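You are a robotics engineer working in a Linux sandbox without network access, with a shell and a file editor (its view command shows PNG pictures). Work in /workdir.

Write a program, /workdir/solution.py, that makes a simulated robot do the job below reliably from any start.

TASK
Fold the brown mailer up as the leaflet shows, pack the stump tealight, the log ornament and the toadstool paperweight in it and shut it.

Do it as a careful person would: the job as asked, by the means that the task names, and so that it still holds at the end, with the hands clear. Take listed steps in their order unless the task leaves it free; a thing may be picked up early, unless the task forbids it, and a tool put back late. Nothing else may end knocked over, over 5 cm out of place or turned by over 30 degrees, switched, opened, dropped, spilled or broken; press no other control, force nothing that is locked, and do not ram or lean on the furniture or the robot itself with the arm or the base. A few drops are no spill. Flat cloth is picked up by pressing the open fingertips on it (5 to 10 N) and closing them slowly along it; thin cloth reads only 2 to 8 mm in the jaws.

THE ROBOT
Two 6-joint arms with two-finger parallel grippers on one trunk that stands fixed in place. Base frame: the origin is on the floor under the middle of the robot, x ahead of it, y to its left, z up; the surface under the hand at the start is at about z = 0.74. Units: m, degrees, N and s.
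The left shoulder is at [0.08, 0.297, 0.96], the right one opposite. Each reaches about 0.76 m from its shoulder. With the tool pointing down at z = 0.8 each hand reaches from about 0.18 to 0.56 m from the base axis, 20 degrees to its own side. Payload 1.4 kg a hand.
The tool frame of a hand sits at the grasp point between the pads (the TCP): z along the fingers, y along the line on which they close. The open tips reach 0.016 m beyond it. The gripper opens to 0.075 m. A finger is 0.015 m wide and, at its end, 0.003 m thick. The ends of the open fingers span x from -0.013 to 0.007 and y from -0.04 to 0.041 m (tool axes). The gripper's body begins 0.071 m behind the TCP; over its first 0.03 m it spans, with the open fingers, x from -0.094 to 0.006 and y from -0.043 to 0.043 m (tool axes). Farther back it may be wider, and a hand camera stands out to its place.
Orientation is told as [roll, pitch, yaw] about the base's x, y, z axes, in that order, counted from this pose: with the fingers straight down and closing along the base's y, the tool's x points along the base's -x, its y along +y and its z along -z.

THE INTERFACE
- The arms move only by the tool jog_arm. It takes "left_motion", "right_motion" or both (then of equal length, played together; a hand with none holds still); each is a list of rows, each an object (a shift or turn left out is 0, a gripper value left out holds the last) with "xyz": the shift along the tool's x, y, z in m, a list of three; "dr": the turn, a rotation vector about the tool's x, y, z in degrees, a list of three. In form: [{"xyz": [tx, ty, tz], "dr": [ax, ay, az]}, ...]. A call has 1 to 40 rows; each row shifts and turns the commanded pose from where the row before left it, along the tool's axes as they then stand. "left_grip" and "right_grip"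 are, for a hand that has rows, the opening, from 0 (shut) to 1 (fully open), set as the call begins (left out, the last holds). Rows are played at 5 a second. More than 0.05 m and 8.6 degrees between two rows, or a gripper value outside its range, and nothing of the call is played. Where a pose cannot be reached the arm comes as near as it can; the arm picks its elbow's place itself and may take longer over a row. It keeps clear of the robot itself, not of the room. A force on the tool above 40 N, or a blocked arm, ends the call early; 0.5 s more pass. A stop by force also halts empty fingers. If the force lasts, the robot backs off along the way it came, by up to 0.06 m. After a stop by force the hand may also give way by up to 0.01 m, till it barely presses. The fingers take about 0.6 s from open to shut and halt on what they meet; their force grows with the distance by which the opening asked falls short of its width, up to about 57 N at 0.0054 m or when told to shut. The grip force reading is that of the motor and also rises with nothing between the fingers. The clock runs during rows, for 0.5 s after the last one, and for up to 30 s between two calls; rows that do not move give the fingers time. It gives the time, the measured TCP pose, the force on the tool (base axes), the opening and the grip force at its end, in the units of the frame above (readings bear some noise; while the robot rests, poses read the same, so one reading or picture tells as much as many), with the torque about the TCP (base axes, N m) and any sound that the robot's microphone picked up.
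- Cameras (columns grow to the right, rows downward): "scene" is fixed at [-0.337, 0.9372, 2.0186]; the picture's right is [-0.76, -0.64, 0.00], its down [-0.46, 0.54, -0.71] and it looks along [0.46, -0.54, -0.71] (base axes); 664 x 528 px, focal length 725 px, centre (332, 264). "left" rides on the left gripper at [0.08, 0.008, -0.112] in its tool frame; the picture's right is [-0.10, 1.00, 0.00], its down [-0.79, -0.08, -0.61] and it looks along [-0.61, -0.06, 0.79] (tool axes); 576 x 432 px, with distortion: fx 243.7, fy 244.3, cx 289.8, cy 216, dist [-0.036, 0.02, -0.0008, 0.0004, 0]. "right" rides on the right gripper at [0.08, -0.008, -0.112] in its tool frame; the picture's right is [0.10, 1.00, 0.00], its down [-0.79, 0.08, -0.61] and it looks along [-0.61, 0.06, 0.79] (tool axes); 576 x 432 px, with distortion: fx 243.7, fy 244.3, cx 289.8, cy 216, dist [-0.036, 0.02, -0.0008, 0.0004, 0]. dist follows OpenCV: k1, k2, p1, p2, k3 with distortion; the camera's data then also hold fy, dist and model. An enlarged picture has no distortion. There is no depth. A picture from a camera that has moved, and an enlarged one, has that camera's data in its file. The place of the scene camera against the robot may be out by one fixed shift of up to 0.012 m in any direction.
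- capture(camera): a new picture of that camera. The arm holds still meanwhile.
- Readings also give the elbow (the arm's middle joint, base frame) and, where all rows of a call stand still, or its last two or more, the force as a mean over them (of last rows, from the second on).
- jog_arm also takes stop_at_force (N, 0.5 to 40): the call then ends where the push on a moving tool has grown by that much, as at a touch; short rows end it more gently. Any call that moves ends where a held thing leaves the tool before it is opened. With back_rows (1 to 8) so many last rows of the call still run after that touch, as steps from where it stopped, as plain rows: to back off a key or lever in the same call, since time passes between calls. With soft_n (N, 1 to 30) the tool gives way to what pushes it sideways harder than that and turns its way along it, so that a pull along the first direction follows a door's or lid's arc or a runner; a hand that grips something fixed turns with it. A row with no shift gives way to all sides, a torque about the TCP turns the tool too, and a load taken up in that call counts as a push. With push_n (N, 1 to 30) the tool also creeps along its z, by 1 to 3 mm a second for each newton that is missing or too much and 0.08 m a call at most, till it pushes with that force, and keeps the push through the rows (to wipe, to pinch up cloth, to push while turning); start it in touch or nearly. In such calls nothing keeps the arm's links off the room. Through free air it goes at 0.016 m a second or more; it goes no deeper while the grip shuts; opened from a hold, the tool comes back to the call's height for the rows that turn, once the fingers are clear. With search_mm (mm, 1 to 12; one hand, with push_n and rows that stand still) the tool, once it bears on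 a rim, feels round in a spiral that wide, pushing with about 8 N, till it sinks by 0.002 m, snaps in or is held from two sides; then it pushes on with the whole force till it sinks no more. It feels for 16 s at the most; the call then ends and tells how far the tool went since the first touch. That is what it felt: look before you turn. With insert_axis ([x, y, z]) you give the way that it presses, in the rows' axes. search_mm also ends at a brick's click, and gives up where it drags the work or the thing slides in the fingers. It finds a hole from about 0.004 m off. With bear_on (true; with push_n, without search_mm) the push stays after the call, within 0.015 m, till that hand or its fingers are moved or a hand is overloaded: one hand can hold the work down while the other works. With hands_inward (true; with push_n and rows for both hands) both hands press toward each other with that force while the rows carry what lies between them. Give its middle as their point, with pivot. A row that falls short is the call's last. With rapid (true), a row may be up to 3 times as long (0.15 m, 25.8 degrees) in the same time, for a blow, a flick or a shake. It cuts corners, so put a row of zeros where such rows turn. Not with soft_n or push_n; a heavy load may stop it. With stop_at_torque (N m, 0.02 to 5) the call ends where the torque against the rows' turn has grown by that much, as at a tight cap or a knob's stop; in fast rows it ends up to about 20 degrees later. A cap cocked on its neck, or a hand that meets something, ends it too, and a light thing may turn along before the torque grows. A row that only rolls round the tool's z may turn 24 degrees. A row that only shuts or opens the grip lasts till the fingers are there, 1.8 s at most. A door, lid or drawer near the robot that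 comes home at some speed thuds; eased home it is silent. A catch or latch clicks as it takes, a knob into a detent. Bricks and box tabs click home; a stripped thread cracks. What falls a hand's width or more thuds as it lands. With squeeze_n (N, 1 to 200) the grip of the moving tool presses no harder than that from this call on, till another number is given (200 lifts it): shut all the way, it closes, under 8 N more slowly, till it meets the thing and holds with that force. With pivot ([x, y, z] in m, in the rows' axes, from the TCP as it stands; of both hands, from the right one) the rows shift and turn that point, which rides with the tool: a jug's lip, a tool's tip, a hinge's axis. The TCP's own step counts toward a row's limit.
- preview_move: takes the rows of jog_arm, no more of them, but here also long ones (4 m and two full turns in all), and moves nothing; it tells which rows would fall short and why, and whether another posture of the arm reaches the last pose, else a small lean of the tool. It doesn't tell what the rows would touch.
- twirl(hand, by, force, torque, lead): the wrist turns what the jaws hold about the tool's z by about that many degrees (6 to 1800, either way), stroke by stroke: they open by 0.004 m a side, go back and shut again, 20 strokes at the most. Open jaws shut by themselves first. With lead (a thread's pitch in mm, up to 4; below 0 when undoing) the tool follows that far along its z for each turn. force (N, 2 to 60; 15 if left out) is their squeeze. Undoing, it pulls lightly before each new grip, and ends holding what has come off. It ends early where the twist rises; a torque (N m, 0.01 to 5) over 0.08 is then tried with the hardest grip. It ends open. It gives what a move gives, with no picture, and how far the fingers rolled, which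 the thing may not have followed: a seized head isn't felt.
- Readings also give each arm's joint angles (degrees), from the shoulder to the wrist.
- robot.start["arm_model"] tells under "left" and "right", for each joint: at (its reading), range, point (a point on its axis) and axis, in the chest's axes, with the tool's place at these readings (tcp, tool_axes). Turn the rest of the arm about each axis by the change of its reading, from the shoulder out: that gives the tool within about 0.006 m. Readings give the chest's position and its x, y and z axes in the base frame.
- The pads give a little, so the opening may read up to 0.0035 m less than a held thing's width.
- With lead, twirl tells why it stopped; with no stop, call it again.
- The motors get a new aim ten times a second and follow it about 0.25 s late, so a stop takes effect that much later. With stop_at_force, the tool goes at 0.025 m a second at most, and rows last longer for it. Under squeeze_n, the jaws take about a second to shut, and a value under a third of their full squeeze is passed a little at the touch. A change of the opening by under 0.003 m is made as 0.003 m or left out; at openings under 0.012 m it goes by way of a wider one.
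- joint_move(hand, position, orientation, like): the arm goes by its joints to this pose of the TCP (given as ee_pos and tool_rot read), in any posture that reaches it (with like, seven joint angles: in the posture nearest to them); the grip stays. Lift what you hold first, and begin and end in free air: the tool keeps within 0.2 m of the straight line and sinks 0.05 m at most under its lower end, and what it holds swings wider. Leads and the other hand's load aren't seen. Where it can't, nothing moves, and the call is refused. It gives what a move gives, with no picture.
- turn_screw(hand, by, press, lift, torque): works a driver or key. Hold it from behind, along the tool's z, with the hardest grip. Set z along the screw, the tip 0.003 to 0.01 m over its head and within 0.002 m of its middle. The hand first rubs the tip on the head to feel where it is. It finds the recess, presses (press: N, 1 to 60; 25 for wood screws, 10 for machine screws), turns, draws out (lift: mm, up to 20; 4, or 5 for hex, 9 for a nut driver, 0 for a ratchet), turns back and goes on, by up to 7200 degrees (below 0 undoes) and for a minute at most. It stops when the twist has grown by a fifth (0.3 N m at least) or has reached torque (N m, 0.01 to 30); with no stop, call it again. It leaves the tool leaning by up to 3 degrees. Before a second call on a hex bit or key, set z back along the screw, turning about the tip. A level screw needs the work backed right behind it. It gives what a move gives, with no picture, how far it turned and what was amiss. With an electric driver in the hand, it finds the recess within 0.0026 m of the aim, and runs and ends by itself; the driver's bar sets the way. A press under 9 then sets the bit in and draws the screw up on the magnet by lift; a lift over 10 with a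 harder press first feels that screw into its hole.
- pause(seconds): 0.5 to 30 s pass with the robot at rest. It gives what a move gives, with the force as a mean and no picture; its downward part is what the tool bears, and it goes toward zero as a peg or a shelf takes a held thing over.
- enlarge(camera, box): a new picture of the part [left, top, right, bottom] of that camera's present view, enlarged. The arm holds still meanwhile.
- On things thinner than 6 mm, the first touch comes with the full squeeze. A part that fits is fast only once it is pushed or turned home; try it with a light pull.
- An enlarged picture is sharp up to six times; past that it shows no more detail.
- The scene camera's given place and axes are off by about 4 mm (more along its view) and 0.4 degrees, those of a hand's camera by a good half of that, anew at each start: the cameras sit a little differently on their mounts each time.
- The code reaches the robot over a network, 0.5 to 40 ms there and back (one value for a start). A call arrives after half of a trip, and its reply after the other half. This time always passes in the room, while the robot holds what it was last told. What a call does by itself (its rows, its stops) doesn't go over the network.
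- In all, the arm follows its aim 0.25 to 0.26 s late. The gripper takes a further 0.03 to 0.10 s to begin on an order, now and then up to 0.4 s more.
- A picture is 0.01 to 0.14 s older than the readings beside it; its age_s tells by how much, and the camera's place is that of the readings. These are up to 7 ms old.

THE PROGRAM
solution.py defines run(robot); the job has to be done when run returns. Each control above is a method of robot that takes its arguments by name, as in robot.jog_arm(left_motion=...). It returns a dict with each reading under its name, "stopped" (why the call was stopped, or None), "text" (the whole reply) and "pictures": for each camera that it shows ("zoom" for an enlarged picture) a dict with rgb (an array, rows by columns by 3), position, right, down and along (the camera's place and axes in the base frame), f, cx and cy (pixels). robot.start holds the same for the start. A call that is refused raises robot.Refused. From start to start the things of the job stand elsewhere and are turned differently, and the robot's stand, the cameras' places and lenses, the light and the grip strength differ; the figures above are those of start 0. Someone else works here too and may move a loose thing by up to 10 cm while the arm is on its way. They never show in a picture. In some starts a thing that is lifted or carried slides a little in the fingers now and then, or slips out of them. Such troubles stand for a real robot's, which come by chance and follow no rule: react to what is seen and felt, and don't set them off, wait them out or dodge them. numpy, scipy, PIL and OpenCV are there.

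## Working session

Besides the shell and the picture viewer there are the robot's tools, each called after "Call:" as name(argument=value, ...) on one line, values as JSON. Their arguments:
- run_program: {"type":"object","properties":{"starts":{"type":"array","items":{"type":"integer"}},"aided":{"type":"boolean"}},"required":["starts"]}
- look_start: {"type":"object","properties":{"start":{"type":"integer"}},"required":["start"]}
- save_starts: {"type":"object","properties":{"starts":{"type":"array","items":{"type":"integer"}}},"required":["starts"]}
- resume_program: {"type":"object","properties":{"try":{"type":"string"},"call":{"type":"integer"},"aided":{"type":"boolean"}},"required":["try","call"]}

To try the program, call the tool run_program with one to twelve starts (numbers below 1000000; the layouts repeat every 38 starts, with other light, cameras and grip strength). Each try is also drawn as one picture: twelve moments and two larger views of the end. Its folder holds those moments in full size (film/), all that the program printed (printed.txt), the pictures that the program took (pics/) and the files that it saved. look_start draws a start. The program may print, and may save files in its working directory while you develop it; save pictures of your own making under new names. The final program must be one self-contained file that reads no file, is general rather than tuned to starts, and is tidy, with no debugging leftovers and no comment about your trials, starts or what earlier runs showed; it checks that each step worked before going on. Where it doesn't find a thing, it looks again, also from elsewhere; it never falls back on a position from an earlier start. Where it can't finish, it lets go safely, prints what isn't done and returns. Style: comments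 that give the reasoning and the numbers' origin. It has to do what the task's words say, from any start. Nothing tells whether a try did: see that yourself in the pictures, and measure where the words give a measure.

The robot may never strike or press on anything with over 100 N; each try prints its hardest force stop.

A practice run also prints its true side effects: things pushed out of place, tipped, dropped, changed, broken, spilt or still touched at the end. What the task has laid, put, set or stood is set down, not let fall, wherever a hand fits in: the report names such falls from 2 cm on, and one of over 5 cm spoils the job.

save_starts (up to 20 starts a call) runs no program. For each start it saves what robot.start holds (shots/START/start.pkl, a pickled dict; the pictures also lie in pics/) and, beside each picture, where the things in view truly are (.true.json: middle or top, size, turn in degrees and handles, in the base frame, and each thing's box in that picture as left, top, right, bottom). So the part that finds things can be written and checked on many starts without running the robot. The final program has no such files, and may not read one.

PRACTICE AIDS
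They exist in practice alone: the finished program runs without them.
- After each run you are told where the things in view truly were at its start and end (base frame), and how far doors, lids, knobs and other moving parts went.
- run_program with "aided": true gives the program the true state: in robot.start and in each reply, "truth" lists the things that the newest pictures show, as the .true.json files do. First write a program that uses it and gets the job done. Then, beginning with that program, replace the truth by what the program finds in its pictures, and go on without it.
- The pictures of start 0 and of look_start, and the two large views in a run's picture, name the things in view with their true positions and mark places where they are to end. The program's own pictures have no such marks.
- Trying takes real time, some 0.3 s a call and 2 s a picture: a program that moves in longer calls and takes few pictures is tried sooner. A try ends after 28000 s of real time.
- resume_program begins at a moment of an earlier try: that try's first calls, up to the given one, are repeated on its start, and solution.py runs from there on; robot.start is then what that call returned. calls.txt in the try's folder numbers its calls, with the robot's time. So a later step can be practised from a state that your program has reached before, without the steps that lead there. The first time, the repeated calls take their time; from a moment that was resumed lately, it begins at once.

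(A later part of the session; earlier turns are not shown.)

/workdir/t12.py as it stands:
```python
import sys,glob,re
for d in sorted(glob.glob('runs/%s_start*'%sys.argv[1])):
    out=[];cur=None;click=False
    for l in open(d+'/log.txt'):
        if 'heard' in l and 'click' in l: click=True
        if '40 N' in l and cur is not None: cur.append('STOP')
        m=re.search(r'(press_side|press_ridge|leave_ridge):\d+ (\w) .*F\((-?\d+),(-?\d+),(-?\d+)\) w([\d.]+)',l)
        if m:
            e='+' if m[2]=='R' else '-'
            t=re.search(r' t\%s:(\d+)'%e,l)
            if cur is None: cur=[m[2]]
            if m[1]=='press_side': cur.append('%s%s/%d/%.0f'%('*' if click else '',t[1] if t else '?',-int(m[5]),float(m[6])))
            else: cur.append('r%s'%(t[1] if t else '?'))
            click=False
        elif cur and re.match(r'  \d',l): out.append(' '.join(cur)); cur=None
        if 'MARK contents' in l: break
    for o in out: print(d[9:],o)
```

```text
truly, at the start (base frame, m): brown mailer middle [0.386, -0.025, 0.741], turned 74.0 degrees; stump tealight middle [0.261, 0.418, 0.75], turned -98.0 degrees; brown mailer inside top [0.382, -0.024, 0.743], turned 74.0 degrees; log ornament middle [0.481, 0.246, 0.75], turned 140.0 degrees; toadstool paperweight middle [0.308, -0.333, 0.75], turned 98.0 degrees; brown mailer left back ear middle [0.276, -0.113, 0.741], turned to 0.0 degrees (shut 90.0, open 0.0); brown mailer left outer wall middle [0.353, -0.144, 0.741], turned to -0.0 degrees (shut 90.0, open 0.0); brown mailer back wall middle [0.305, -0.003, 0.741], turned to -0.0 degrees (shut 90.0, open 0.0); brown mailer left wall top middle [0.344, -0.175, 0.741], turned to 0.0 degrees (shut 90.0, open 0.0); brown mailer right back ear middle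 [0.337, 0.106, 0.741], turned to 0.0 degrees (shut 90.0, open 0.0); brown mailer left inner wall middle [0.336, -0.206, 0.741], turned to 0.0 degrees (shut 90.0, open 0.0); brown mailer left lid wing middle [0.198, -0.08, 0.741], turned to 0.0 degrees (shut 90.0, open 0.0); brown mailer right lid wing middle [0.254, 0.119, 0.741], turned to 0.0 degrees (shut 90.0, open 0.0); brown mailer left front ear middle [0.435, -0.156, 0.741], turned to -0.0 degrees (shut 90.0, open 0.0); brown mailer right inner wall middle [0.436, 0.156, 0.741], turned to 0.0 degrees (shut 90.0, open 0.0); brown mailer lid middle [0.226, 0.019, 0.741], turned to -0.0 degrees (shut 90.0, open 0.0)
truly, at the end (base frame, m): brown mailer middle [0.431, 0.002, 0.741], turned -90.0 degrees; brown mailer right wall top middle [0.43, -0.088, 0.801], turned to 89.3 degrees (shut 90.0, open 0.0); brown mailer left wall top middle [0.431, 0.092, 0.8], turned to 92.9 degrees (shut 90.0, open 0.0); brown mailer right outer wall middle [0.43, -0.091, 0.771], turned to 89.5 degrees (shut 90.0, open 0.0); brown mailer right front ear middle [0.4, -0.088, 0.77], turned to 89.5 degrees (shut 90.0, open 0.0); brown mailer left outer wall middle [0.431, 0.096, 0.771], turned to 89.5 degrees (shut 90.0, open 0.0); brown mailer right lid wing middle [0.431, -0.078, 0.777], turned to 95.4 degrees (shut 90.0, open 0.0); brown mailer right inner wall middle [0.43, -0.084, 0.772], turned to 90.0 degrees (shut 90.0, open 0.0); brown mailer left lid wing middle [0.432, 0.083, 0.777], turned to 94.6 degrees (shut 90.0, open 0.0); brown mailer left inner wall middle [0.431, 0.089, 0.771], turned to 86.4 degrees (shut 90.0, open 0.0); brown mailer lid middle [0.431, 0.002, 0.798], turned to 91.4 degrees (shut 90.0,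 open 0.0); brown mailer front wall middle [0.376, 0.003, 0.771], turned to 89.3 degrees (shut 90.0, open 0.0); brown mailer tuck flap middle [0.379, 0.003, 0.77], turned to 88.2 degrees (shut 90.0, open 0.0); brown mailer back wall middle [0.484, 0.002, 0.771], turned to 91.2 degrees (shut 90.0, open 0.0); mailer leaflet middle [0.695, -0.06, 0.873], turned -88.0 degrees
truly, parts that move: brown mailer left back ear turns from 90 (shut) to 0 (open) degrees: 0 at the start, -68.5 to 172 on the way, 89.5 at the end; brown mailer left outer wall turns from 90 (shut) to 0 (open) degrees: -0 at the start, -0 to 96.9 on the way, 89.5 at the end; brown mailer back wall turns from 90 (shut) to 0 (open) degrees: -0 at the start, -0 to 158.3 on the way, 91.2 at the end; brown mailer left wall top turns from 90 (shut) to 0 (open) degrees: 0 at the start, -3 to 98.9 on the way, 92.9 at the end; brown mailer right back ear turns from 90 (shut) to 0 (open) degrees: 0 at the start, -68.5 to 172 on the way, 89.5 at the end; brown mailer left inner wall turns from 90 (shut) to 0 (open) degrees: 0 at the start, -0.4 to 110.8 on the way, 86.4 at the end; brown mailer left lid wing turns from 90 (shut) to 0 (open) degrees: 0 at the start, 0 to 172 on the way, 94.6 at the end; brown mailer right lid wing turns from 90 (shut) to 0 (open) degrees: 0 at the start, 0 to 172 on the way, 95.4 at the end

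start 35: the program ran to its end; ended at 736 s after 500 calls; force stops 0; side effects: none; picture: runs/061_start35/film.png
truly, at the start (base frame, m): brown mailer middle [0.392, 0.073, 0.741], turned -35.0 degrees; stump tealight middle [0.305, 0.376, 0.75], turned -89.0 degrees; brown mailer inside top [0.395, 0.077, 0.743], turned -35.0 degrees; log ornament middle [0.356, 0.514, 0.75], turned -166.0 degrees; toadstool paperweight middle [0.296, -0.272, 0.75], turned -147.0 degrees; brown mailer left lid wing middle [0.404, 0.269, 0.741], turned to 0.0 degrees (shut 90.0, open 0.0); brown mailer left back ear middle [0.347, 0.206, 0.741], turned to 0.0 degrees (shut 90.0, open 0.0); brown mailer front wall middle [0.344, 0.005, 0.741], turned to 0.0 degrees (shut 90.0, open 0.0); brown mailer left front ear middle [0.252, 0.072, 0.741], turned to -0.0 degrees (shut 90.0, open 0.0); brown mailer left inner wall middle [0.239, 0.182, 0.741], turned to 0.0 degrees (shut 90.0, open 0.0); brown mailer left wall top middle [0.265, 0.163, 0.741], turned to 0.0 degrees (shut 90.0, open 0.0); brown mailer lid middle [0.488, 0.208, 0.741], turned to -0.0 degrees (shut 90.0, open 0.0); brown mailer left outer wall middle [0.292, 0.144, 0.741], turned to -0.0 degrees (shut 90.0, open 0.0); brown mailer right front ear middle [0.438, -0.059, 0.741], turned to -0.0 degrees (shut 90.0, open 0.0); brown mailer tuck flap middle [0.533, 0.272, 0.741], turned to -0.0 degrees (shut 90.0, open 0.0); brown mailer back wall middle [0.441, 0.142, 0.741], turned to -0.0 degrees (shut 90.0, open 0.0)
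truly, at the end (base frame, m): brown mailer middle [0.427, -0.005, 0.741], turned -89.0 degrees; brown mailer right wall top middle [0.428, -0.095, 0.8], turned to 90.8 degrees (shut 90.0, open 0.0); brown mailer left wall top middle [0.425, 0.086, 0.8], turned to 92.9 degrees (shut 90.0, open 0.0); brown mailer right outer wall middle [0.428, -0.098, 0.771], turned to 89.5 degrees (shut 90.0, open 0.0); brown mailer right lid wing middle [0.429, -0.085, 0.777], turned to 94.4 degrees (shut 90.0, open 0.0); brown mailer right inner wall middle [0.428, -0.091, 0.771], turned to 88.5 degrees (shut 90.0, open 0.0); brown mailer left outer wall middle [0.425, 0.089, 0.771], turned to 89.5 degrees (shut 90.0, open 0.0); brown mailer left front ear middle [0.394, 0.085, 0.77], turned to 89.5 degrees (shut 90.0, open 0.0); brown mailer left lid wing middle [0.426, 0.076, 0.777], turned to 94.6 degrees (shut 90.0, open 0.0); brown mailer left inner wall middle [0.425, 0.082, 0.771], turned to 86.4 degrees (shut 90.0, open 0.0); brown mailer lid middle [0.427, -0.004, 0.798], turned to 91.5 degrees (shut 90.0, open 0.0); brown mailer front wall middle [0.372, -0.006, 0.771], turned to 89.3 degrees (shut 90.0, open 0.0); brown mailer tuck flap middle [0.375, -0.006, 0.77], turned to 88.1 degrees (shut 90.0, open 0.0); brown mailer back wall middle [0.48, -0.003, 0.771], turned to 91.1 degrees (shut 90.0, open 0.0); mailer leaflet middle [0.71, 0.078, 0.873], turned -93.0 degrees; resin scale middle [0.33, -0.67, 0.887], turned -90.0 degrees
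truly, parts that move: brown mailer left lid wing turns from 90 (shut) to 0 (open) degrees: 0 at the start, 0 to 172 on the way, 94.6 at the end; brown mailer left back ear turns from 90 (shut) to 0 (open) degrees: 0 at the start, -54.7 to 172 on the way, 89.5 at the end; brown mailer front wall turns from 90 (shut) to 0 (open) degrees: 0 at the start, -1.3 to 144.6 on the way, 89.3 at the end; brown mailer left front ear turns from 90 (shut) to 0 (open) degrees: -0 at the start, -21.3 to 172 on the way, 89.5 at the end; brown mailer left inner wall turns from 90 (shut) to 0 (open) degrees: 0 at the start, -0.3 to 111.4 on the way, 86.4 at the end; brown mailer left wall top turns from 90 (shut) to 0 (open) degrees: 0 at the start, -2.9 to 99.1 on the way, 92.9 at the end; brown mailer lid turns from 90 (shut) to 0 (open) degrees: -0 at the start, -34 to 91.5 on the way, 91.5 at the end; brown mailer left outer wall turns from 90 (shut) to 0 (open) degrees: -0 at the start, -0 to 97.4 on the way, 89.5 at the end

start 36: the program ran to its end; ended at 717 s after 484 calls; force stops 0; side effects: none; picture: runs/061_start36/film.png
truly, at the start (base frame, m): brown mailer middle [0.349, -0.084, 0.741], turned -101.0 degrees; stump tealight middle [0.309, 0.179, 0.75], turned 81.0 degrees; brown mailer inside top [0.353, -0.084, 0.743], turned -101.0 degrees; log ornament middle [0.49, 0.219, 0.75], turned -157.0 degrees; toadstool paperweight middle [0.407, -0.386, 0.75], turned -55.0 degrees; brown mailer right outer wall middle [0.325, -0.204, 0.741], turned to -0.0 degrees (shut 90.0, open 0.0); brown mailer right wall top middle [0.319, -0.236, 0.741], turned to 0.0 degrees (shut 90.0, open 0.0); brown mailer right inner wall middle [0.313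, -0.268, 0.741], turned to 0.0 degrees (shut 90.0, open 0.0); brown mailer right back ear middle [0.408, -0.211, 0.741], turned to 0.0 degrees (shut 90.0, open 0.0); brown mailer left front ear middle [0.291, 0.044, 0.741], turned to -0.0 degrees (shut 90.0, open 0.0); brown mailer right front ear middle [0.247, -0.179, 0.741], turned to -0.0 degrees (shut 90.0, open 0.0); brown mailer left outer wall middle [0.373, 0.037, 0.741], turned to -0.0 degrees (shut 90.0, open 0.0); brown mailer left wall top middle [0.379, 0.069, 0.741], turned to 0.0 degrees (shut 90.0, open 0.0); brown mailer back wall middle [0.431, -0.1, 0.741], turned to -0.0 degrees (shut 90.0, open 0.0); brown mailer left inner wall middle [0.386, 0.101, 0.741], turned to 0.0 degrees (shut 90.0, open 0.0); brown mailer right lid wing middle [0.492, -0.217, 0.741], turned to 0.0 degrees (shut 90.0, open 0.0)
truly, at the end (base frame, m): brown mailer middle [0.436, -0.009, 0.741], turned -90.0 degrees; brown mailer left wall top middle [0.436, 0.082, 0.801], turned to 88.6 degrees (shut 90.0, open 0.0); brown mailer right wall top middle [0.435, -0.099, 0.801], turned to 79.6 degrees (shut 90.0, open 0.0); brown mailer left outer wall middle [0.436, 0.085, 0.771], turned to 89.5 degrees (shut 90.0, open 0.0); brown mailer left front ear middle [0.406, 0.082, 0.77], turned to 89.5 degrees (shut 90.0, open 0.0); brown mailer right outer wall middle [0.435, -0.102, 0.771], turned to 89.6 degrees (shut 90.0, open 0.0); brown mailer left inner wall middle [0.436, 0.078, 0.772], turned to 90.7 degrees (shut 90.0, open 0.0); brown mailer right inner wall middle [0.435, -0.095, 0.773], turned to 99.6 degrees (shut 90.0, open 0.0); brown mailer left lid wing middle [0.437, 0.072, 0.777], turned to 94.7 degrees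 (shut 90.0, open 0.0); brown mailer right lid wing middle [0.436, -0.089, 0.777], turned to 94.8 degrees (shut 90.0, open 0.0); brown mailer lid middle [0.436, -0.009, 0.798], turned to 91.4 degrees (shut 90.0, open 0.0); brown mailer front wall middle [0.381, -0.008, 0.771], turned to 89.3 degrees (shut 90.0, open 0.0); brown mailer tuck flap middle [0.384, -0.008, 0.77], turned to 88.2 degrees (shut 90.0, open 0.0); brown mailer back wall middle [0.489, -0.009, 0.771], turned to 91.1 degrees (shut 90.0, open 0.0); mailer leaflet middle [0.801, -0.183, 0.873], turned -96.0 degrees
truly, parts that move: brown mailer right outer wall turns from 90 (shut) to 0 (open) degrees: -0 at the start, -0 to 92.2 on the way, 89.6 at the end; brown mailer right wall top turns from 90 (shut) to 0 (open) degrees: 0 at the start, 0 to 88.7 on the way, 79.6 at the end; brown mailer right inner wall turns from 90 (shut) to 0 (open) degrees: 0 at the start, 0 to 112.1 on the way, 99.6 at the end; brown mailer right back ear turns from 90 (shut) to 0 (open) degrees: 0 at the start, -49.5 to 165.3 on the way, 89.5 at the end; brown mailer left front ear turns from 90 (shut) to 0 (open) degrees: -0 at the start, -21.4 to 171.1 on the way, 89.5 at the end; brown mailer right front ear turns from 90 (shut) to 0 (open) degrees: -0 at the start, -21.4 to 172 on the way, 89.5 at the end; brown mailer left outer wall turns from 90 (shut) to 0 (open) degrees: -0 at the start, -0 to 91.9 on the way, 89.5 at the end; brown mailer left wall top turns from 90 (shut) to 0 (open) degrees: 0 at the start, 0 to 99.1 on the way, 88.6 at the end

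start 75: the program ran to its end; ended at 717 s after 475 calls; force stops 0; side effects: none; picture: runs/061_start75/film.png
truly, at the start (base frame, m): brown mailer middle [0.472, 0.135, 0.741], turned -149.0 degrees; stump tealight middle [0.622, 0.387, 0.75], turned -166.0 degrees; brown mailer inside top [0.474, 0.131, 0.743], turned -149.0 degrees; log ornament middle [0.358, 0.314, 0.75], turned -39.0 degrees; toadstool paperweight middle [0.476, -0.168, 0.75], turned -41.0 degrees; brown mailer right inner wall middle [0.311, 0.038, 0.741], turned to 0.0 degrees (shut 90.0, open 0.0); brown mailer right wall top middle [0.339, 0.055, 0.741], turned to 0.0 degrees (shut 90.0, open 0.0); brown mailer right outer wall middle [0.367, 0.072, 0.741], turned to -0.0 degrees (shut 90.0, open 0.0); brown mailer right back ear middle [0.417, 0.006, 0.741], turned to 0.0 degrees (shut 90.0, open 0.0); brown mailer front wall middle [0.43, 0.206, 0.741], turned to 0.0 degrees (shut 90.0, open 0.0); brown mailer right front ear middle [0.333, 0.147, 0.741], turned to -0.0 degrees (shut 90.0, open 0.0); brown mailer right lid wing middle [0.469, -0.061, 0.741], turned to 0.0 degrees (shut 90.0, open 0.0); brown mailer left front ear middle [0.528, 0.264, 0.741], turned to -0.0 degrees (shut 90.0, open 0.0); brown mailer back wall middle [0.515, 0.063, 0.741], turned to -0.0 degrees (shut 90.0, open 0.0); brown mailer left outer wall middle [0.578, 0.198, 0.741], turned to -0.0 degrees (shut 90.0, open 0.0); brown mailer lid middle [0.557, -0.007, 0.741], turned to -0.0 degrees (shut 90.0, open 0.0)
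truly, at the end (base frame, m): brown mailer middle [0.42, 0.002, 0.741], turned -92.0 degrees; brown mailer right wall top middle [0.417, -0.088, 0.801], turned to 84.3 degrees (shut 90.0, open 0.0); brown mailer left wall top middle [0.422, 0.092, 0.8], turned to 92.8 degrees (shut 90.0, open 0.0); brown mailer right outer wall middle [0.417, -0.092, 0.771], turned to 89.6 degrees (shut 90.0, open 0.0); brown mailer left outer wall middle [0.422, 0.095, 0.771], turned to 89.5 degrees (shut 90.0, open 0.0); brown mailer right front ear middle [0.387, -0.088, 0.77], turned to 89.5 degrees (shut 90.0, open 0.0); brown mailer right inner wall middle [0.417, -0.085, 0.772], turned to 94.9 degrees (shut 90.0, open 0.0); brown mailer right lid wing middle [0.418, -0.079, 0.777], turned to 94.6 degrees (shut 90.0, open 0.0); brown mailer left lid wing middle [0.423, 0.082, 0.777], turned to 94.9 degrees (shut 90.0, open 0.0); brown mailer left inner wall middle [0.422, 0.088, 0.771], turned to 86.5 degrees (shut 90.0, open 0.0); brown mailer lid middle [0.42, 0.002, 0.798], turned to 91.4 degrees (shut 90.0, open 0.0); brown mailer front wall middle [0.365, 0.003, 0.771], turned to 89.3 degrees (shut 90.0, open 0.0); brown mailer tuck flap middle [0.368, 0.003, 0.77], turned to 88.2 degrees (shut 90.0, open 0.0); brown mailer back wall middle [0.473, 0.0, 0.771], turned to 91.1 degrees (shut 90.0, open 0.0)
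truly, parts that move: brown mailer right inner wall turns from 90 (shut) to 0 (open) degrees: 0 at the start, 0 to 111.6 on the way, 94.9 at the end; brown mailer right wall top turns from 90 (shut) to 0 (open) degrees: 0 at the start, 0 to 88.2 on the way, 84.3 at the end; brown mailer right outer wall turns from 90 (shut) to 0 (open) degrees: -0 at the start, -0 to 95.1 on the way, 89.6 at the end; brown mailer right back ear turns from 90 (shut) to 0 (open) degrees: 0 at the start, -51.2 to 159.3 on the way, 89.5 at the end; brown mailer front wall turns from 90 (shut) to 0 (open) degrees: 0 at the start, -0.1 to 145.5 on the way, 89.3 at the end; brown mailer right front ear turns from 90 (shut) to 0 (open) degrees: -0 at the start, -23 to 172 on the way, 89.5 at the end; brown mailer right lid wing turns from 90 (shut) to 0 (open) degrees: 0 at the start, 0 to 172 on the way, 94.6 at the end; brown mailer left front ear turns from 90 (shut) to 0 (open) degrees: -0 at the start, -23 to 172 on the way, 89.5 at the end
```

```bash
cd /workdir; ./S 061; python3 t12.py 061; grep -h "press_ridge\|leave_ridge" runs/061_start{19,36,94,75,0}/log.txt | cut -c1-170
```

```text
061_start0 [set_up#0] [walls#71] park:toa [all_ears#158] [outer_walls#190] see#198:c92(0,-1,0) [inner_walls#226] CC x2 [contents#299] pack:stu pack:log pack:toa [wings#366] [lid#415] DONE 459 693s F:89 B:91 lid:91 tuck:88 fe+:90 be+:90 w+:95 o+:90 t+:92 i+:87 fe-:90 be-:90 w-:94 o-:90 t-:93 i-:86
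061_start19 [set_up#0] park:stu park:toa [walls#104] WD(start_walls) RETRY(front 1#127) [all_ears#194] [outer_walls#226] [inner_walls#262] #283:heard: click, click | stopped in row 2 (right hand): force on tool passed its limit at 40 N  WD(lock_side,press_side) CC [contents#331] pack:stu park:log pack:log pack:toa [wings#410] [lid#457] DONE 500 739s F:89 B:91 lid:91 tuck:88 fe+:90 be+:90 w+:95 o+:90 t+:79 i+:100 fe-:90 be-:90 w-:94 o-:90 t-:92 i-:88
061_start25 [set_up#0] park:toa [walls#99] [all_ears#166] see#180:c92(0,-1,0) [outer_walls#198] see#206:c86(-1,-1,0) RETRY(outer 1#213) [inner_walls#249] CC x2 [contents#321] pack:stu park:log pack:log pack:toa [wings#404] [lid#454] DONE 500 756s F:89 B:91 lid:91 tuck:88 fe+:90 be+:90 w+:95 o+:90 t+:90 i+:89 fe-:90 be-:90 w-:95 o-:90 t-:92 i-:87
061_start27 [set_up#0] park:stu park:toa [walls#119] [all_ears#185] [outer_walls#217] see#225:c90(-1,0,0) [inner_walls#253] CC x2 [contents#325] pack:stu pack:log pack:toa [wings#388] [lid#440] DONE 484 735s F:89 B:91 lid:91 tuck:88 fe+:90 be+:90 w+:95 o+:90 t+:87 i+:93 fe-:90 be-:90 w-:95 o-:90 t-:93 i-:87
061_start28 [set_up#0] park:log park:toa see#92:c99(10,22,-10) [walls#106] [all_ears#173] [outer_walls#205] [inner_walls#241] CC x2 [contents#317] pack:stu #326:stopped in row 5 (left hand): held thing left tool WD(pack,pack) !! SEARCH stump tealight pack:stu pack:log pack:toa [wings#406] [lid#461] DONE 507 758s F:89 B:91 lid:91 tuck:88 fe+:90 be+:90 w+:95 o+:90 t+:92 i+:88 fe-:90 be-:90 w-:95 o-:90 t-:92 i-:87
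061_start34 [set_up#0] park:log [walls#102] WD(start_walls) RETRY(front 1#125) [all_ears#194] [outer_walls#226] [inner_walls#262] CC x2 [contents#336] pack:stu pack:log pack:toa [wings#399] [lid#449] DONE 495 726s F:89 B:91 lid:91 tuck:88 fe+:90 be+:90 w+:95 o+:90 t+:89 i+:90 fe-:90 be-:90 w-:95 o-:90 t-:93 i-:86
061_start35 [set_up#0] park:toa see#73:c98(4,27,-11) [walls#86] WD(start_walls) RETRY(front 1#109) [all_ears#175] [outer_walls#207] see#215:c92(0,0,0) see#223:c92(1,-1,0) see#233:c92(0,0,0) [inner_walls#243] CC x2 [contents#316] pack:stu park:log pack:log pack:toa [wings#401] [lid#453] DONE 500 735s F:89 B:91 lid:92 tuck:88 fe+:90 be+:90 w+:94 o+:90 t+:91 i+:88 fe-:90 be-:90 w-:95 o-:90 t-:93 i-:86
061_start36 [set_up#0] park:log park:stu [walls#107] [all_ears#172] [outer_walls#204] [inner_walls#240] CC #263:right hand out of reach: row 1 (row 1: arm can't take that pose from this posture; short by 0.0 WD(lock_side,press_side) CC [contents#310] pack:stu pack:log pack:toa [wings#376] [lid#439] DONE 484 717s F:89 B:91 lid:91 tuck:88 fe+:90 be+:90 w+:95 o+:90 t+:80 i+:100 fe-:90 be-:90 w-:95 o-:90 t-:89 i-:91
061_start75 [set_up#0] park:log park:toa [walls#110] margin(shift_box right -4) [all_ears#175] [outer_walls#207] [inner_walls#243] CC x2 [contents#317] pack:stu pack:log pack:toa [wings#382] [lid#430] DONE 475 716s F:89 B:91 lid:91 tuck:88 fe+:90 be+:90 w+:95 o+:90 t+:84 i+:95 fe-:90 be-:90 w-:95 o-:90 t-:93 i-:86
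061_start80 [set_up#0] park:log park:toa see#89:c98(-11,29,-7) [walls#106] WD(start_walls) RETRY(front 1#129) [all_ears#196] see#210:c91(0,0,0) see#226:c91(0,1,0) [outer_walls#228] see#236:c90(-1,0,0) see#244:c92(1,-1,0) see#254:c90(-2,0,0) [inner_walls#264] CC x2 [contents#337] pack:stu pack:log pack:toa [wings#402] [lid#455] DONE 500 745s F:89 B:91 lid:91 tuck:88 fe+:90 be+:90 w+:95 o+:90 t+:88 i+:91 fe-:90 be-:90 w-:95 o-:90 t-:93 i-:87
061_start9 [set_up#0] park:toa park:log see#90:c98(-2,-13,10) [walls#103] park:stu [all_ears#188] [outer_walls#220] [inner_walls#256] CC x2 [contents#329] pack:stu pack:log pack:toa [wings#393] [lid#447] DONE 493 737s F:89 B:91 lid:91 tuck:88 fe+:90 be+:90 w+:95 o+:90 t+:86 i+:93 fe-:90 be-:90 w-:95 o-:90 t-:93 i-:87
061_start94 [set_up#0] park:toa [walls#87] [all_ears#153] [outer_walls#185] [inner_walls#221] CC #244:right hand out of reach: row 1 (row 1: arm can't take that pose from this posture; short by 0.0 WD(lock_side,press_side) CC [contents#291] park:stu pack:stu pack:log pack:toa [wings#376] [lid#428] DONE 474 710s F:89 B:91 lid:91 tuck:88 fe+:90 be+:90 w+:95 o+:90 t+:82 i+:98 fe-:90 be-:90 w-:94 o-:90 t-:91 i-:88
start0 R 93/2/44 69/3/10 69/28/10 *84/24/12 84/3/12 84/2/30 ?/-1/30 r84 r84 r84 r84 r84 r94 r93 r93
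start0 L 98/2/44 68/2/11 69/29/11 *83/26/12 84/6/12 84/4/30 ?/1/30 r84 r84 r84 r94 r93 r93
start19 R 88/0/44 69/2/10 70/28/10 STOP *80/0/10
start19 L 99/2/44 69/3/10 76/28/11 *85/25/12 85/4/12 85/3/29 ?/0/30 r85 r85 r85 r85 r92 r91 r91
start25 R 82/1/44 69/3/11 69/30/10 *88/26/12 88/8/12 88/5/30 88/-1/30 r88 r88 r88 r92 r91 r91
start25 L 91/0/44 68/3/10 68/28/10 *84/25/11 85/7/11 84/3/30 ?/0/30 r84 r84 r84 r84 r93 r92 r92
start27 R 92/1/44 69/3/11 69/27/10 *82/24/12 82/4/12 82/3/30 82/0/30 r82 r82 r82 r88 r87 r87
start27 L 98/-1/44 68/2/11 69/29/10 *82/27/11 83/5/11 83/3/30 ?/-1/30 r83 r83 r83 r83 r93 r92 r92
start28 R 97/1/44 69/2/10 69/28/10 *88/25/11 88/9/11 88/4/30 ?/0/30 r88 r88 r88 r88 r94 r92 r92
start28 L 98/0/44 69/3/10 69/29/10 69/28/10 70/29/10 71/30/10 *85/29/11 86/7/12 86/4/29 ?/0/29 r86 r86 r86 r86 r93 r92 r92
start34 R 77/1/44 67/3/11 67/28/10 *82/26/11 82/9/11 82/4/30 82/0/31 r82 r82 r82 r82 r91 r90 r90
start34 L 99/2/42 69/3/10 70/31/10 *87/26/12 87/5/12 87/3/30 87/-1/30 r87 r87 r87 r87 r87 r94 r93 r93
start35 R 94/1/44 69/2/10 70/29/10 *85/27/12 86/5/12 85/4/30 ?/-1/30 r85 r85 r85 r93 r92 r92
start35 L 99/0/44 69/3/10 70/28/10 *85/24/12 85/4/12 85/3/30 ?/0/30 r85 r85 r85 r85 r85 r90 r89 r89
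start36 R 88/1/44 68/3/11 68/27/10 *81/24/12 81/8/12 80/1/30
start36 L 98/1/44 69/3/10 69/30/10 *84/26/12 85/5/12 85/4/30 ?/0/30 r85 r85 r85 r87 r86 r86
start75 R 85/2/45 68/3/11 69/29/10 *80/24/12 80/2/12 80/3/30 ?/-1/30 r80 r80 r80 r80 r80 r86 r85 r85
start75 L 98/0/44 69/3/10 69/30/10 *84/24/11 84/3/11 84/3/30 ?/0/30 r84 r84 r84 r84 r88 r87 r87
start80 R 99/0/44 69/3/10 71/29/10 *83/24/12 83/5/12 83/2/30 ?/0/30 r83 r83 r83 r83 r89 r88 r88
start80 L 98/0/44 68/3/10 69/30/10 *84/26/11 85/7/11 85/5/30 ?/0/30 r85 r85 r85 r85 r94 r93 r93
start9 R 82/2/44 68/3/11 69/33/11 *82/25/12 82/5/12 81/3/30 ?/-1/30 r81 r81 r81 r88 r87 r87
start9 L 90/1/44 69/2/10 69/31/10 69/29/10 *85/27/11 85/7/11 85/4/30 ?/-1/30 r85 r85 r85 r85 r94 r93 r93
start94 R 79/0/44 70/4/12 69/27/11 *82/25/12 82/9/12 82/0/30
start94 L 97/1/44 69/3/11 69/29/10 *85/27/12 86/7/12 86/5/30 ?/1/30 r86 r86 r86 r91 r91 r91
  472s press_ridge:318 L (0,108,74)>(1,111,77) F(2,0,-2) w11.5 | F:90 be+:90 o+:90 t+:79 i+:100 fe-:90 be-:90 o-:90 t-:85 i-:94 (434,5,-90,0)
  472s press_ridge:319 L (0,99,61)>(-3,102,64) F(0,0,-1) w11.5 | F:90 be+:90 o+:90 t+:79 i+:100 fe-:90 be-:90 o-:90 t-:85 i-:94 (434,5,-90,0)
  473s press_ridge:320 L (0,99,61)>(1,99,61) F(1,0,-1) w11.5 | F:90 be+:90 o+:90 t+:79 i+:100 fe-:90 be-:90 o-:90 t-:85 i-:94 (434,5,-90,0)
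  475s press_ridge:321 L (0,88,51)>(5,87,56) F(2,-3,-2) w11.8 | F:90 be+:90 o+:90 t+:79 i+:100 fe-:90 be-:90 o-:90 t-:85 i-:94 (434,5,-90,0)
  478s press_ridge:322 L (-54,117,-25)>(3,89,50) F(-1,-1,-18) w13.2 | F:90 be+:90 o+:90 t+:79 i+:100 fe-:90 be-:90 o-:90 t-:92 i-:88 (434,5,-90,0)
  481s leave_ridge:323 L (0,100,64)>(1,99,66) F(-2,1,2) w11.5 | F:90 be+:90 o+:90 t+:79 i+:100 fe-:90 be-:90 o-:90 t-:91 i-:88 (434,5,-90,0)
  482s leave_ridge:324 L (-10,175,130)>(-9,175,129) F(0,-1,0) w11.5 | F:90 B:89 be+:90 o+:90 t+:79 i+:100 o-:90 t-:91 (434,5,-89,0)
  669s press_ridge:458 L (0,108,74)>(2,111,77) F(-1,0,0) w12.3 | F:90 B:90 w+:95 fe-:90 be-:90 w-:95 o-:90 t-:91 i-:89 (436,6,-88,0)
  670s press_ridge:459 L (0,99,61)>(0,100,62) F(1,-1,-1) w12.3 | F:90 B:90 w+:95 fe-:90 be-:90 w-:95 o-:90 t-:91 i-:89 (436,6,-88,0)
  672s press_ridge:460 L (0,88,51)>(2,89,55) F(1,-1,-2) w12.3 | F:90 B:90 w+:95 fe-:90 be-:90 w-:94 o-:90 t-:91 i-:89 (436,5,-88,0)
  675s press_ridge:461 L (-55,117,-27)>(-2,90,49) F(-2,-1,-16) w13.7 | F:90 B:90 w+:95 fe-:90 be-:90 w-:94 o-:90 t-:91 i-:89 (436,5,-88,0)
  727s leave_ridge:491 L (0,100,64)>(-2,99,61) F(-1,1,1) w12.3 | F:89 B:91 lid:91 tuck:88 t+:79 fe-:90 be-:90 w-:94 o-:90 t-:92 i-:88 (436,4,-88,0)
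  729s leave_ridge:492 L (-10,175,130)>(-10,176,127) F(0,0,0) w12.3 | be+:90 w+:95 o+:90 t+:79 i+:100 fe-:90 be-:90 w-:94 o-:90 t-:92 i-:88 (436,4,-88,0)
  453s press_ridge:298 L (0,108,74)>(3,110,74) F(0,-1,-2) w11.7 | F:90 fe+:90 o+:90 t+:80 i+:99 fe-:90 be-:90 o-:90 t-:85 i-:95 (447,-4,-92,0)
  454s press_ridge:299 L (0,99,61)>(0,100,62) F(1,1,-1) w11.7 | F:90 fe+:90 o+:90 t+:80 i+:99 fe-:90 be-:90 o-:90 t-:85 i-:95 (447,-4,-92,0)
  455s press_ridge:300 L (0,88,51)>(0,89,57) F(1,-1,-2) w12.1 | F:89 fe+:90 o+:90 t+:80 i+:99 fe-:90 be-:90 o-:90 t-:85 i-:95 (447,-4,-92,0)
  458s press_ridge:301 L (-54,116,-27)>(-4,89,49) F(-1,-1,-17) w13.3 | F:89 fe+:90 o+:90 t+:80 i+:99 fe-:90 be-:90 o-:90 t-:87 i-:94 (447,-4,-92,0)
  461s leave_ridge:302 L (0,100,64)>(-2,100,62) F(1,0,2) w11.7 | F:90 fe+:90 o+:90 t+:80 i+:99 fe-:90 be-:90 o-:90 t-:86 i-:93 (447,-4,-91,0)
  463s leave_ridge:303 L (-10,175,130)>(-11,174,128) F(-2,0,2) w11.7 | F:90 B:89 fe+:90 be+:90 o+:90 t+:80 i+:99 t-:86 (447,-4,-91,0)
  645s press_ridge:440 L (0,108,74)>(3,109,75) F(0,0,-1) w11.7 | F:90 B:90 w+:95 t+:80 fe-:90 w-:95 o-:90 t-:86 i-:93 (437,-5,-90,0)
  646s press_ridge:441 L (0,99,61)>(0,100,62) F(0,-1,-1) w11.7 | F:90 B:90 w+:95 i+:99 fe-:90 w-:95 o-:90 t-:86 i-:93 (437,-5,-90,0)
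  647s press_ridge:442 L (0,88,51)>(2,89,57) F(2,-1,-2) w12.1 | F:90 B:90 w+:95 i+:99 fe-:90 w-:95 o-:90 t-:86 i-:93 (437,-8,-90,0)
  651s press_ridge:443 L (-54,116,-26)>(-1,89,49) F(-1,-1,-19) w13.3 | F:90 B:90 w+:95 i+:99 fe-:90 w-:95 o-:90 t-:88 i-:92 (437,-8,-90,0)
  705s leave_ridge:475 L (0,100,64)>(0,98,58) F(0,1,2) w11.7 | F:89 B:91 lid:91 tuck:88 o+:90 t+:80 fe-:90 w-:95 o-:90 t-:89 i-:91 (436,-9,-90,0)
  706s leave_ridge:476 L (-10,175,130)>(-11,176,126) F(1,0,0) w11.7 | fe+:90 be+:90 w+:95 o+:90 t+:80 i+:100 fe-:90 w-:95 o-:90 t-:89 i-:91 (436,-9,-90,0)
  428s press_ridge:279 L (0,108,74)>(2,108,75) F(-1,0,2) w12.0 | F:90 fe+:90 o+:90 t+:82 i+:97 fe-:90 be-:90 o-:90 t-:86 i-:94 (437,-4,-91,0)
  428s press_ridge:280 L (0,99,61)>(1,100,62) F(1,0,-2) w12.0 | F:90 fe+:90 o+:90 t+:82 i+:97 fe-:90 be-:90 o-:90 t-:86 i-:94 (437,-4,-91,0)
  430s press_ridge:281 L (0,88,51)>(0,89,58) F(3,-4,-4) w12.6 | F:90 fe+:90 o+:90 t+:82 i+:97 fe-:90 be-:90 o-:90 t-:86 i-:94 (437,-4,-91,0)
  433s press_ridge:282 L (-55,117,-27)>(-3,89,50) F(0,-4,-20) w13.8 | F:90 fe+:90 o+:90 t+:82 i+:97 fe-:90 be-:90 o-:90 t-:91 i-:89 (437,-4,-91,0)
  436s leave_ridge:283 L (0,100,64)>(0,98,62) F(-2,1,3) w12.0 | F:90 fe+:90 o+:90 t+:82 i+:97 fe-:90 be-:90 o-:90 t-:91 i-:88 (437,-4,-91,0)
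  437s leave_ridge:284 L (-10,175,130)>(-11,175,127) F(-1,0,1) w12.0 | F:90 B:89 fe+:90 be+:90 o+:90 t+:82 i+:97 t-:91 (437,-4,-91,0)
  638s press_ridge:429 L (0,108,74)>(5,110,75) F(2,0,-2) w11.7 | F:89 B:90 w+:95 fe-:90 be-:90 w-:94 o-:90 t-:91 i-:88 (444,-4,-91,0)
  639s press_ridge:430 L (0,99,61)>(3,99,64) F(0,0,0) w11.7 | F:89 B:90 w+:95 fe-:90 be-:90 w-:94 o-:90 t-:91 i-:88 (444,-4,-91,0)
  640s press_ridge:431 L (0,99,61)>(0,99,61) F(1,0,0) w11.7 | F:89 B:90 w+:95 fe-:90 be-:90 w-:94 o-:90 t-:91 i-:88 (444,-4,-91,0)
  641s press_ridge:432 L (0,88,51)>(2,88,58) F(0,-1,-3) w11.7 | F:89 B:90 w+:95 fe-:90 be-:90 w-:94 o-:90 t-:91 i-:88 (445,-8,-91,0)
  645s press_ridge:433 L (-56,115,-31)>(-2,89,49) F(0,-5,-21) w13.2 | F:89 B:90 w+:95 fe-:90 be-:90 w-:94 o-:90 t-:92 i-:88 (445,-8,-91,0)
  699s leave_ridge:465 L (0,100,64)>(0,100,61) F(1,1,-1) w11.7 | F:89 B:91 lid:91 tuck:88 t+:82 fe-:90 be-:90 w-:94 o-:90 t-:91 i-:88 (444,-8,-90,0)
  700s leave_ridge:466 L (-10,175,130)>(-10,176,127) F(-1,0,2) w11.7 | fe+:90 w+:95 o+:90 t+:82 i+:98 fe-:90 be-:90 w-:94 o-:90 t-:91 i-:88 (444,-8,-90,0)
  407s press_ridge:268 R (0,108,74)>(1,110,76) F(1,-1,-1) w12.0 | F:89 fe+:90 be+:90 o+:90 t+:80 i+:99 fe-:89 be-:88 o-:42 t-:7 (419,6,-90,0)
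  408s press_ridge:269 R (0,99,61)>(0,100,65) F(0,1,-1) w12.0 | F:89 fe+:90 be+:90 o+:90 t+:80 i+:99 fe-:89 be-:88 o-:42 t-:7 (419,6,-90,0)
  408s press_ridge:270 R (0,99,61)>(-1,100,60) F(1,0,-1) w12.0 | F:89 fe+:90 be+:90 o+:90 t+:80 i+:99 fe-:89 be-:88 o-:42 t-:7 (419,6,-90,0)
  409s press_ridge:271 R (0,99,61)>(1,100,61) F(0,0,0) w12.0 | F:89 fe+:90 be+:90 o+:90 t+:80 i+:99 fe-:89 be-:88 o-:42 t-:7 (419,6,-90,0)
  411s press_ridge:272 R (0,88,51)>(3,90,55) F(1,-2,-2) w12.0 | F:89 fe+:90 be+:90 o+:90 t+:80 i+:99 fe-:89 be-:88 o-:42 t-:7 (419,6,-90,0)
  414s press_ridge:273 R (-54,117,-25)>(0,90,50) F(0,-2,-20) w13.6 | F:89 fe+:90 be+:90 o+:90 t+:86 i+:94 fe-:89 be-:88 o-:42 t-:7 (419,6,-90,0)
  417s leave_ridge:274 R (0,100,64)>(-1,101,64) F(-1,1,1) w12.0 | F:89 fe+:90 be+:90 o+:90 t+:85 i+:94 fe-:89 be-:88 o-:42 t-:7 (419,6,-90,0)
  418s leave_ridge:275 R (-10,175,130)>(-12,176,130) F(2,0,1) w12.0 | F:89 B:88 t+:85 fe-:89 be-:88 o-:42 t-:7 i-:26 (419,6,-90,0)
  467s press_ridge:304 L (0,108,74)>(1,109,77) F(0,0,-1) w12.4 | F:90 fe+:90 o+:90 t+:85 i+:94 fe-:90 be-:90 o-:90 t-:84 i-:95 (422,3,-92,0)
  468s press_ridge:305 L (0,99,61)>(-1,99,63) F(0,-1,-1) w12.4 | F:90 fe+:90 o+:90 t+:85 i+:94 fe-:90 be-:90 o-:90 t-:84 i-:95 (422,3,-92,0)
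  469s press_ridge:306 L (0,99,61)>(0,99,61) F(0,-1,-1) w12.4 | F:90 fe+:90 o+:90 t+:85 i+:94 fe-:90 be-:90 o-:90 t-:84 i-:95 (422,3,-92,0)
  471s press_ridge:307 L (0,88,51)>(0,88,56) F(2,-1,-4) w12.6 | F:90 fe+:90 o+:90 t+:85 i+:94 fe-:90 be-:90 o-:90 t-:84 i-:95 (422,3,-92,0)
  474s press_ridge:308 L (-53,115,-25)>(-4,88,50) F(-1,-1,-18) w14.0 | F:90 fe+:90 o+:90 t+:85 i+:94 fe-:90 be-:90 o-:90 t-:88 i-:92 (422,3,-92,0)
  476s leave_ridge:309 L (0,100,64)>(-3,99,62) F(0,0,1) w12.4 | F:90 fe+:90 o+:90 t+:85 i+:94 fe-:90 be-:90 o-:90 t-:87 i-:92 (422,3,-92,0)
  478s leave_ridge:310 L (-10,175,130)>(-11,174,130) F(-2,-1,2) w12.4 | F:90 B:89 fe+:90 be+:90 o+:90 t+:85 i+:94 t-:87 (422,3,-92,0)
  644s press_ridge:431 L (0,108,74)>(1,110,78) F(2,-1,-1) w12.2 | F:90 B:90 w+:95 fe-:90 be-:90 w-:95 o-:90 t-:87 i-:92 (422,4,-91,0)
  645s press_ridge:432 L (0,99,61)>(0,99,66) F(1,0,-1) w12.2 | F:90 B:90 w+:95 fe-:90 be-:90 w-:95 o-:90 t-:87 i-:92 (422,4,-91,0)
  646s press_ridge:433 L (0,99,61)>(0,99,60) F(0,0,-2) w12.2 | F:90 B:90 w+:95 fe-:90 be-:90 w-:95 o-:90 t-:87 i-:92 (422,4,-91,0)
  647s press_ridge:434 L (0,88,51)>(2,88,56) F(1,-1,-2) w12.4 | F:90 B:90 w+:95 fe-:90 be-:90 w-:95 o-:90 t-:87 i-:92 (423,2,-91,0)
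  651s press_ridge:435 L (-53,114,-26)>(-1,88,50) F(0,-2,-21) w13.6 | F:90 B:90 w+:95 fe-:90 be-:90 w-:95 o-:90 t-:94 i-:87 (423,2,-91,0)
  704s leave_ridge:466 L (0,100,64)>(-3,100,62) F(1,1,1) w12.2 | F:89 B:91 lid:91 tuck:88 t+:84 fe-:90 be-:90 w-:95 o-:90 t-:93 i-:86 (420,2,-92,0)
  706s leave_ridge:467 L (-10,175,130)>(-13,174,129) F(-2,0,2) w12.2 | fe+:90 w+:95 o+:90 t+:84 i+:95 fe-:90 be-:90 w-:95 o-:90 t-:93 i-:86 (420,2,-92,0)
  384s press_ridge:251 R (0,108,74)>(2,110,78) F(0,-1,-2) w11.7 | F:90 fe+:90 be+:90 o+:90 t+:84 i+:96 fe-:89 be-:89 o-:41 t-:7 (427,3,-88,0)
  385s press_ridge:252 R (0,99,61)>(0,101,65) F(1,0,-2) w11.7 | F:90 fe+:90 be+:90 o+:90 t+:84 i+:96 fe-:89 be-:89 o-:41 t-:7 (427,3,-88,0)
  386s press_ridge:253 R (0,99,61)>(1,101,60) F(2,0,-1) w11.7 | F:90 fe+:90 be+:90 o+:90 t+:84 i+:96 fe-:89 be-:89 o-:41 t-:7 (427,3,-88,0)
  386s press_ridge:254 R (0,99,61)>(0,98,61) F(-2,0,1) w11.7 | F:90 fe+:90 be+:90 o+:90 t+:84 i+:96 fe-:89 be-:89 o-:41 t-:7 (427,3,-88,0)
  388s press_ridge:255 R (0,88,51)>(2,89,56) F(1,-3,-5) w12.1 | F:90 fe+:90 be+:90 o+:90 t+:84 i+:96 fe-:89 be-:89 o-:41 t-:7 (427,3,-88,0)
  391s press_ridge:256 R (-53,115,-25)>(1,90,50) F(1,-5,-19) w13.1 | F:90 fe+:90 be+:90 o+:90 t+:94 i+:87 fe-:89 be-:89 o-:41 t-:7 (427,3,-88,0)
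  394s leave_ridge:257 R (0,100,64)>(0,101,64) F(-3,1,3) w11.7 | F:90 fe+:90 be+:90 o+:90 t+:93 i+:87 fe-:89 be-:89 o-:41 t-:7 (427,3,-88,0)
  396s leave_ridge:258 R (-10,175,130)>(-11,176,130) F(-4,-1,0) w11.7 | F:90 B:88 t+:93 fe-:89 be-:89 o-:41 t-:7 i-:25 (427,2,-88,0)
  445s press_ridge:287 L (0,108,74)>(2,107,75) F(0,-1,0) w12.4 | F:90 fe+:90 o+:90 t+:93 i+:87 fe-:90 be-:90 o-:90 t-:84 i-:96 (429,0,-91,0)
  446s press_ridge:288 L (0,99,61)>(1,99,62) F(2,-1,-2) w12.4 | F:90 fe+:90 o+:90 t+:93 i+:87 fe-:90 be-:90 o-:90 t-:84 i-:96 (429,0,-91,0)
  447s press_ridge:289 L (0,88,51)>(1,89,58) F(2,-2,-4) w12.6 | F:90 fe+:90 o+:90 t+:93 i+:87 fe-:90 be-:90 o-:90 t-:84 i-:96 (429,0,-91,0)
  450s press_ridge:290 L (-55,118,-26)>(-2,91,51) F(-1,-1,-19) w13.7 | F:90 fe+:90 o+:90 t+:93 i+:87 fe-:90 be-:90 o-:90 t-:94 i-:87 (429,0,-91,0)
  453s leave_ridge:291 L (0,100,64)>(-1,99,62) F(-2,1,3) w12.4 | F:90 fe+:90 o+:90 t+:93 i+:87 fe-:90 be-:90 o-:90 t-:93 i-:87 (429,0,-91,0)
  454s leave_ridge:292 L (-10,175,130)>(-11,176,127) F(1,0,1) w12.4 | F:90 B:89 fe+:90 be+:90 o+:90 t+:93 i+:87 t-:93 (429,1,-91,0)
  623s press_ridge:416 L (0,108,74)>(2,110,75) F(2,0,0) w12.2 | F:90 B:90 w+:95 t+:92 fe-:90 w-:95 o-:90 t-:92 i-:87 (430,1,-91,0)
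  624s press_ridge:417 L (0,99,61)>(1,100,63) F(1,0,0) w12.2 | F:90 B:90 w+:95 i+:87 fe-:90 w-:95 o-:90 t-:92 i-:87 (430,1,-91,0)
  625s press_ridge:418 L (0,88,51)>(3,89,58) F(0,-1,-2) w12.4 | F:90 B:90 w+:95 i+:87 fe-:90 w-:95 o-:90 t-:92 i-:87 (431,-2,-91,0)
  629s press_ridge:419 L (-55,116,-28)>(0,90,52) F(-1,-2,-19) w13.7 | F:90 B:90 w+:95 i+:87 fe-:90 w-:94 o-:90 t-:94 i-:87 (431,-2,-91,0)
  682s leave_ridge:450 L (0,100,64)>(0,100,62) F(0,0,1) w12.2 | F:89 B:91 lid:91 tuck:88 o+:90 t+:92 fe-:90 w-:94 o-:90 t-:93 i-:86 (427,-3,-91,0)
  683s leave_ridge:451 L (-10,175,130)>(-10,176,129) F(0,1,2) w12.2 | fe+:90 be+:90 w+:95 o+:90 t+:92 i+:87 fe-:90 w-:94 o-:90 t-:93 i-:86 (427,-3,-91,0)
```

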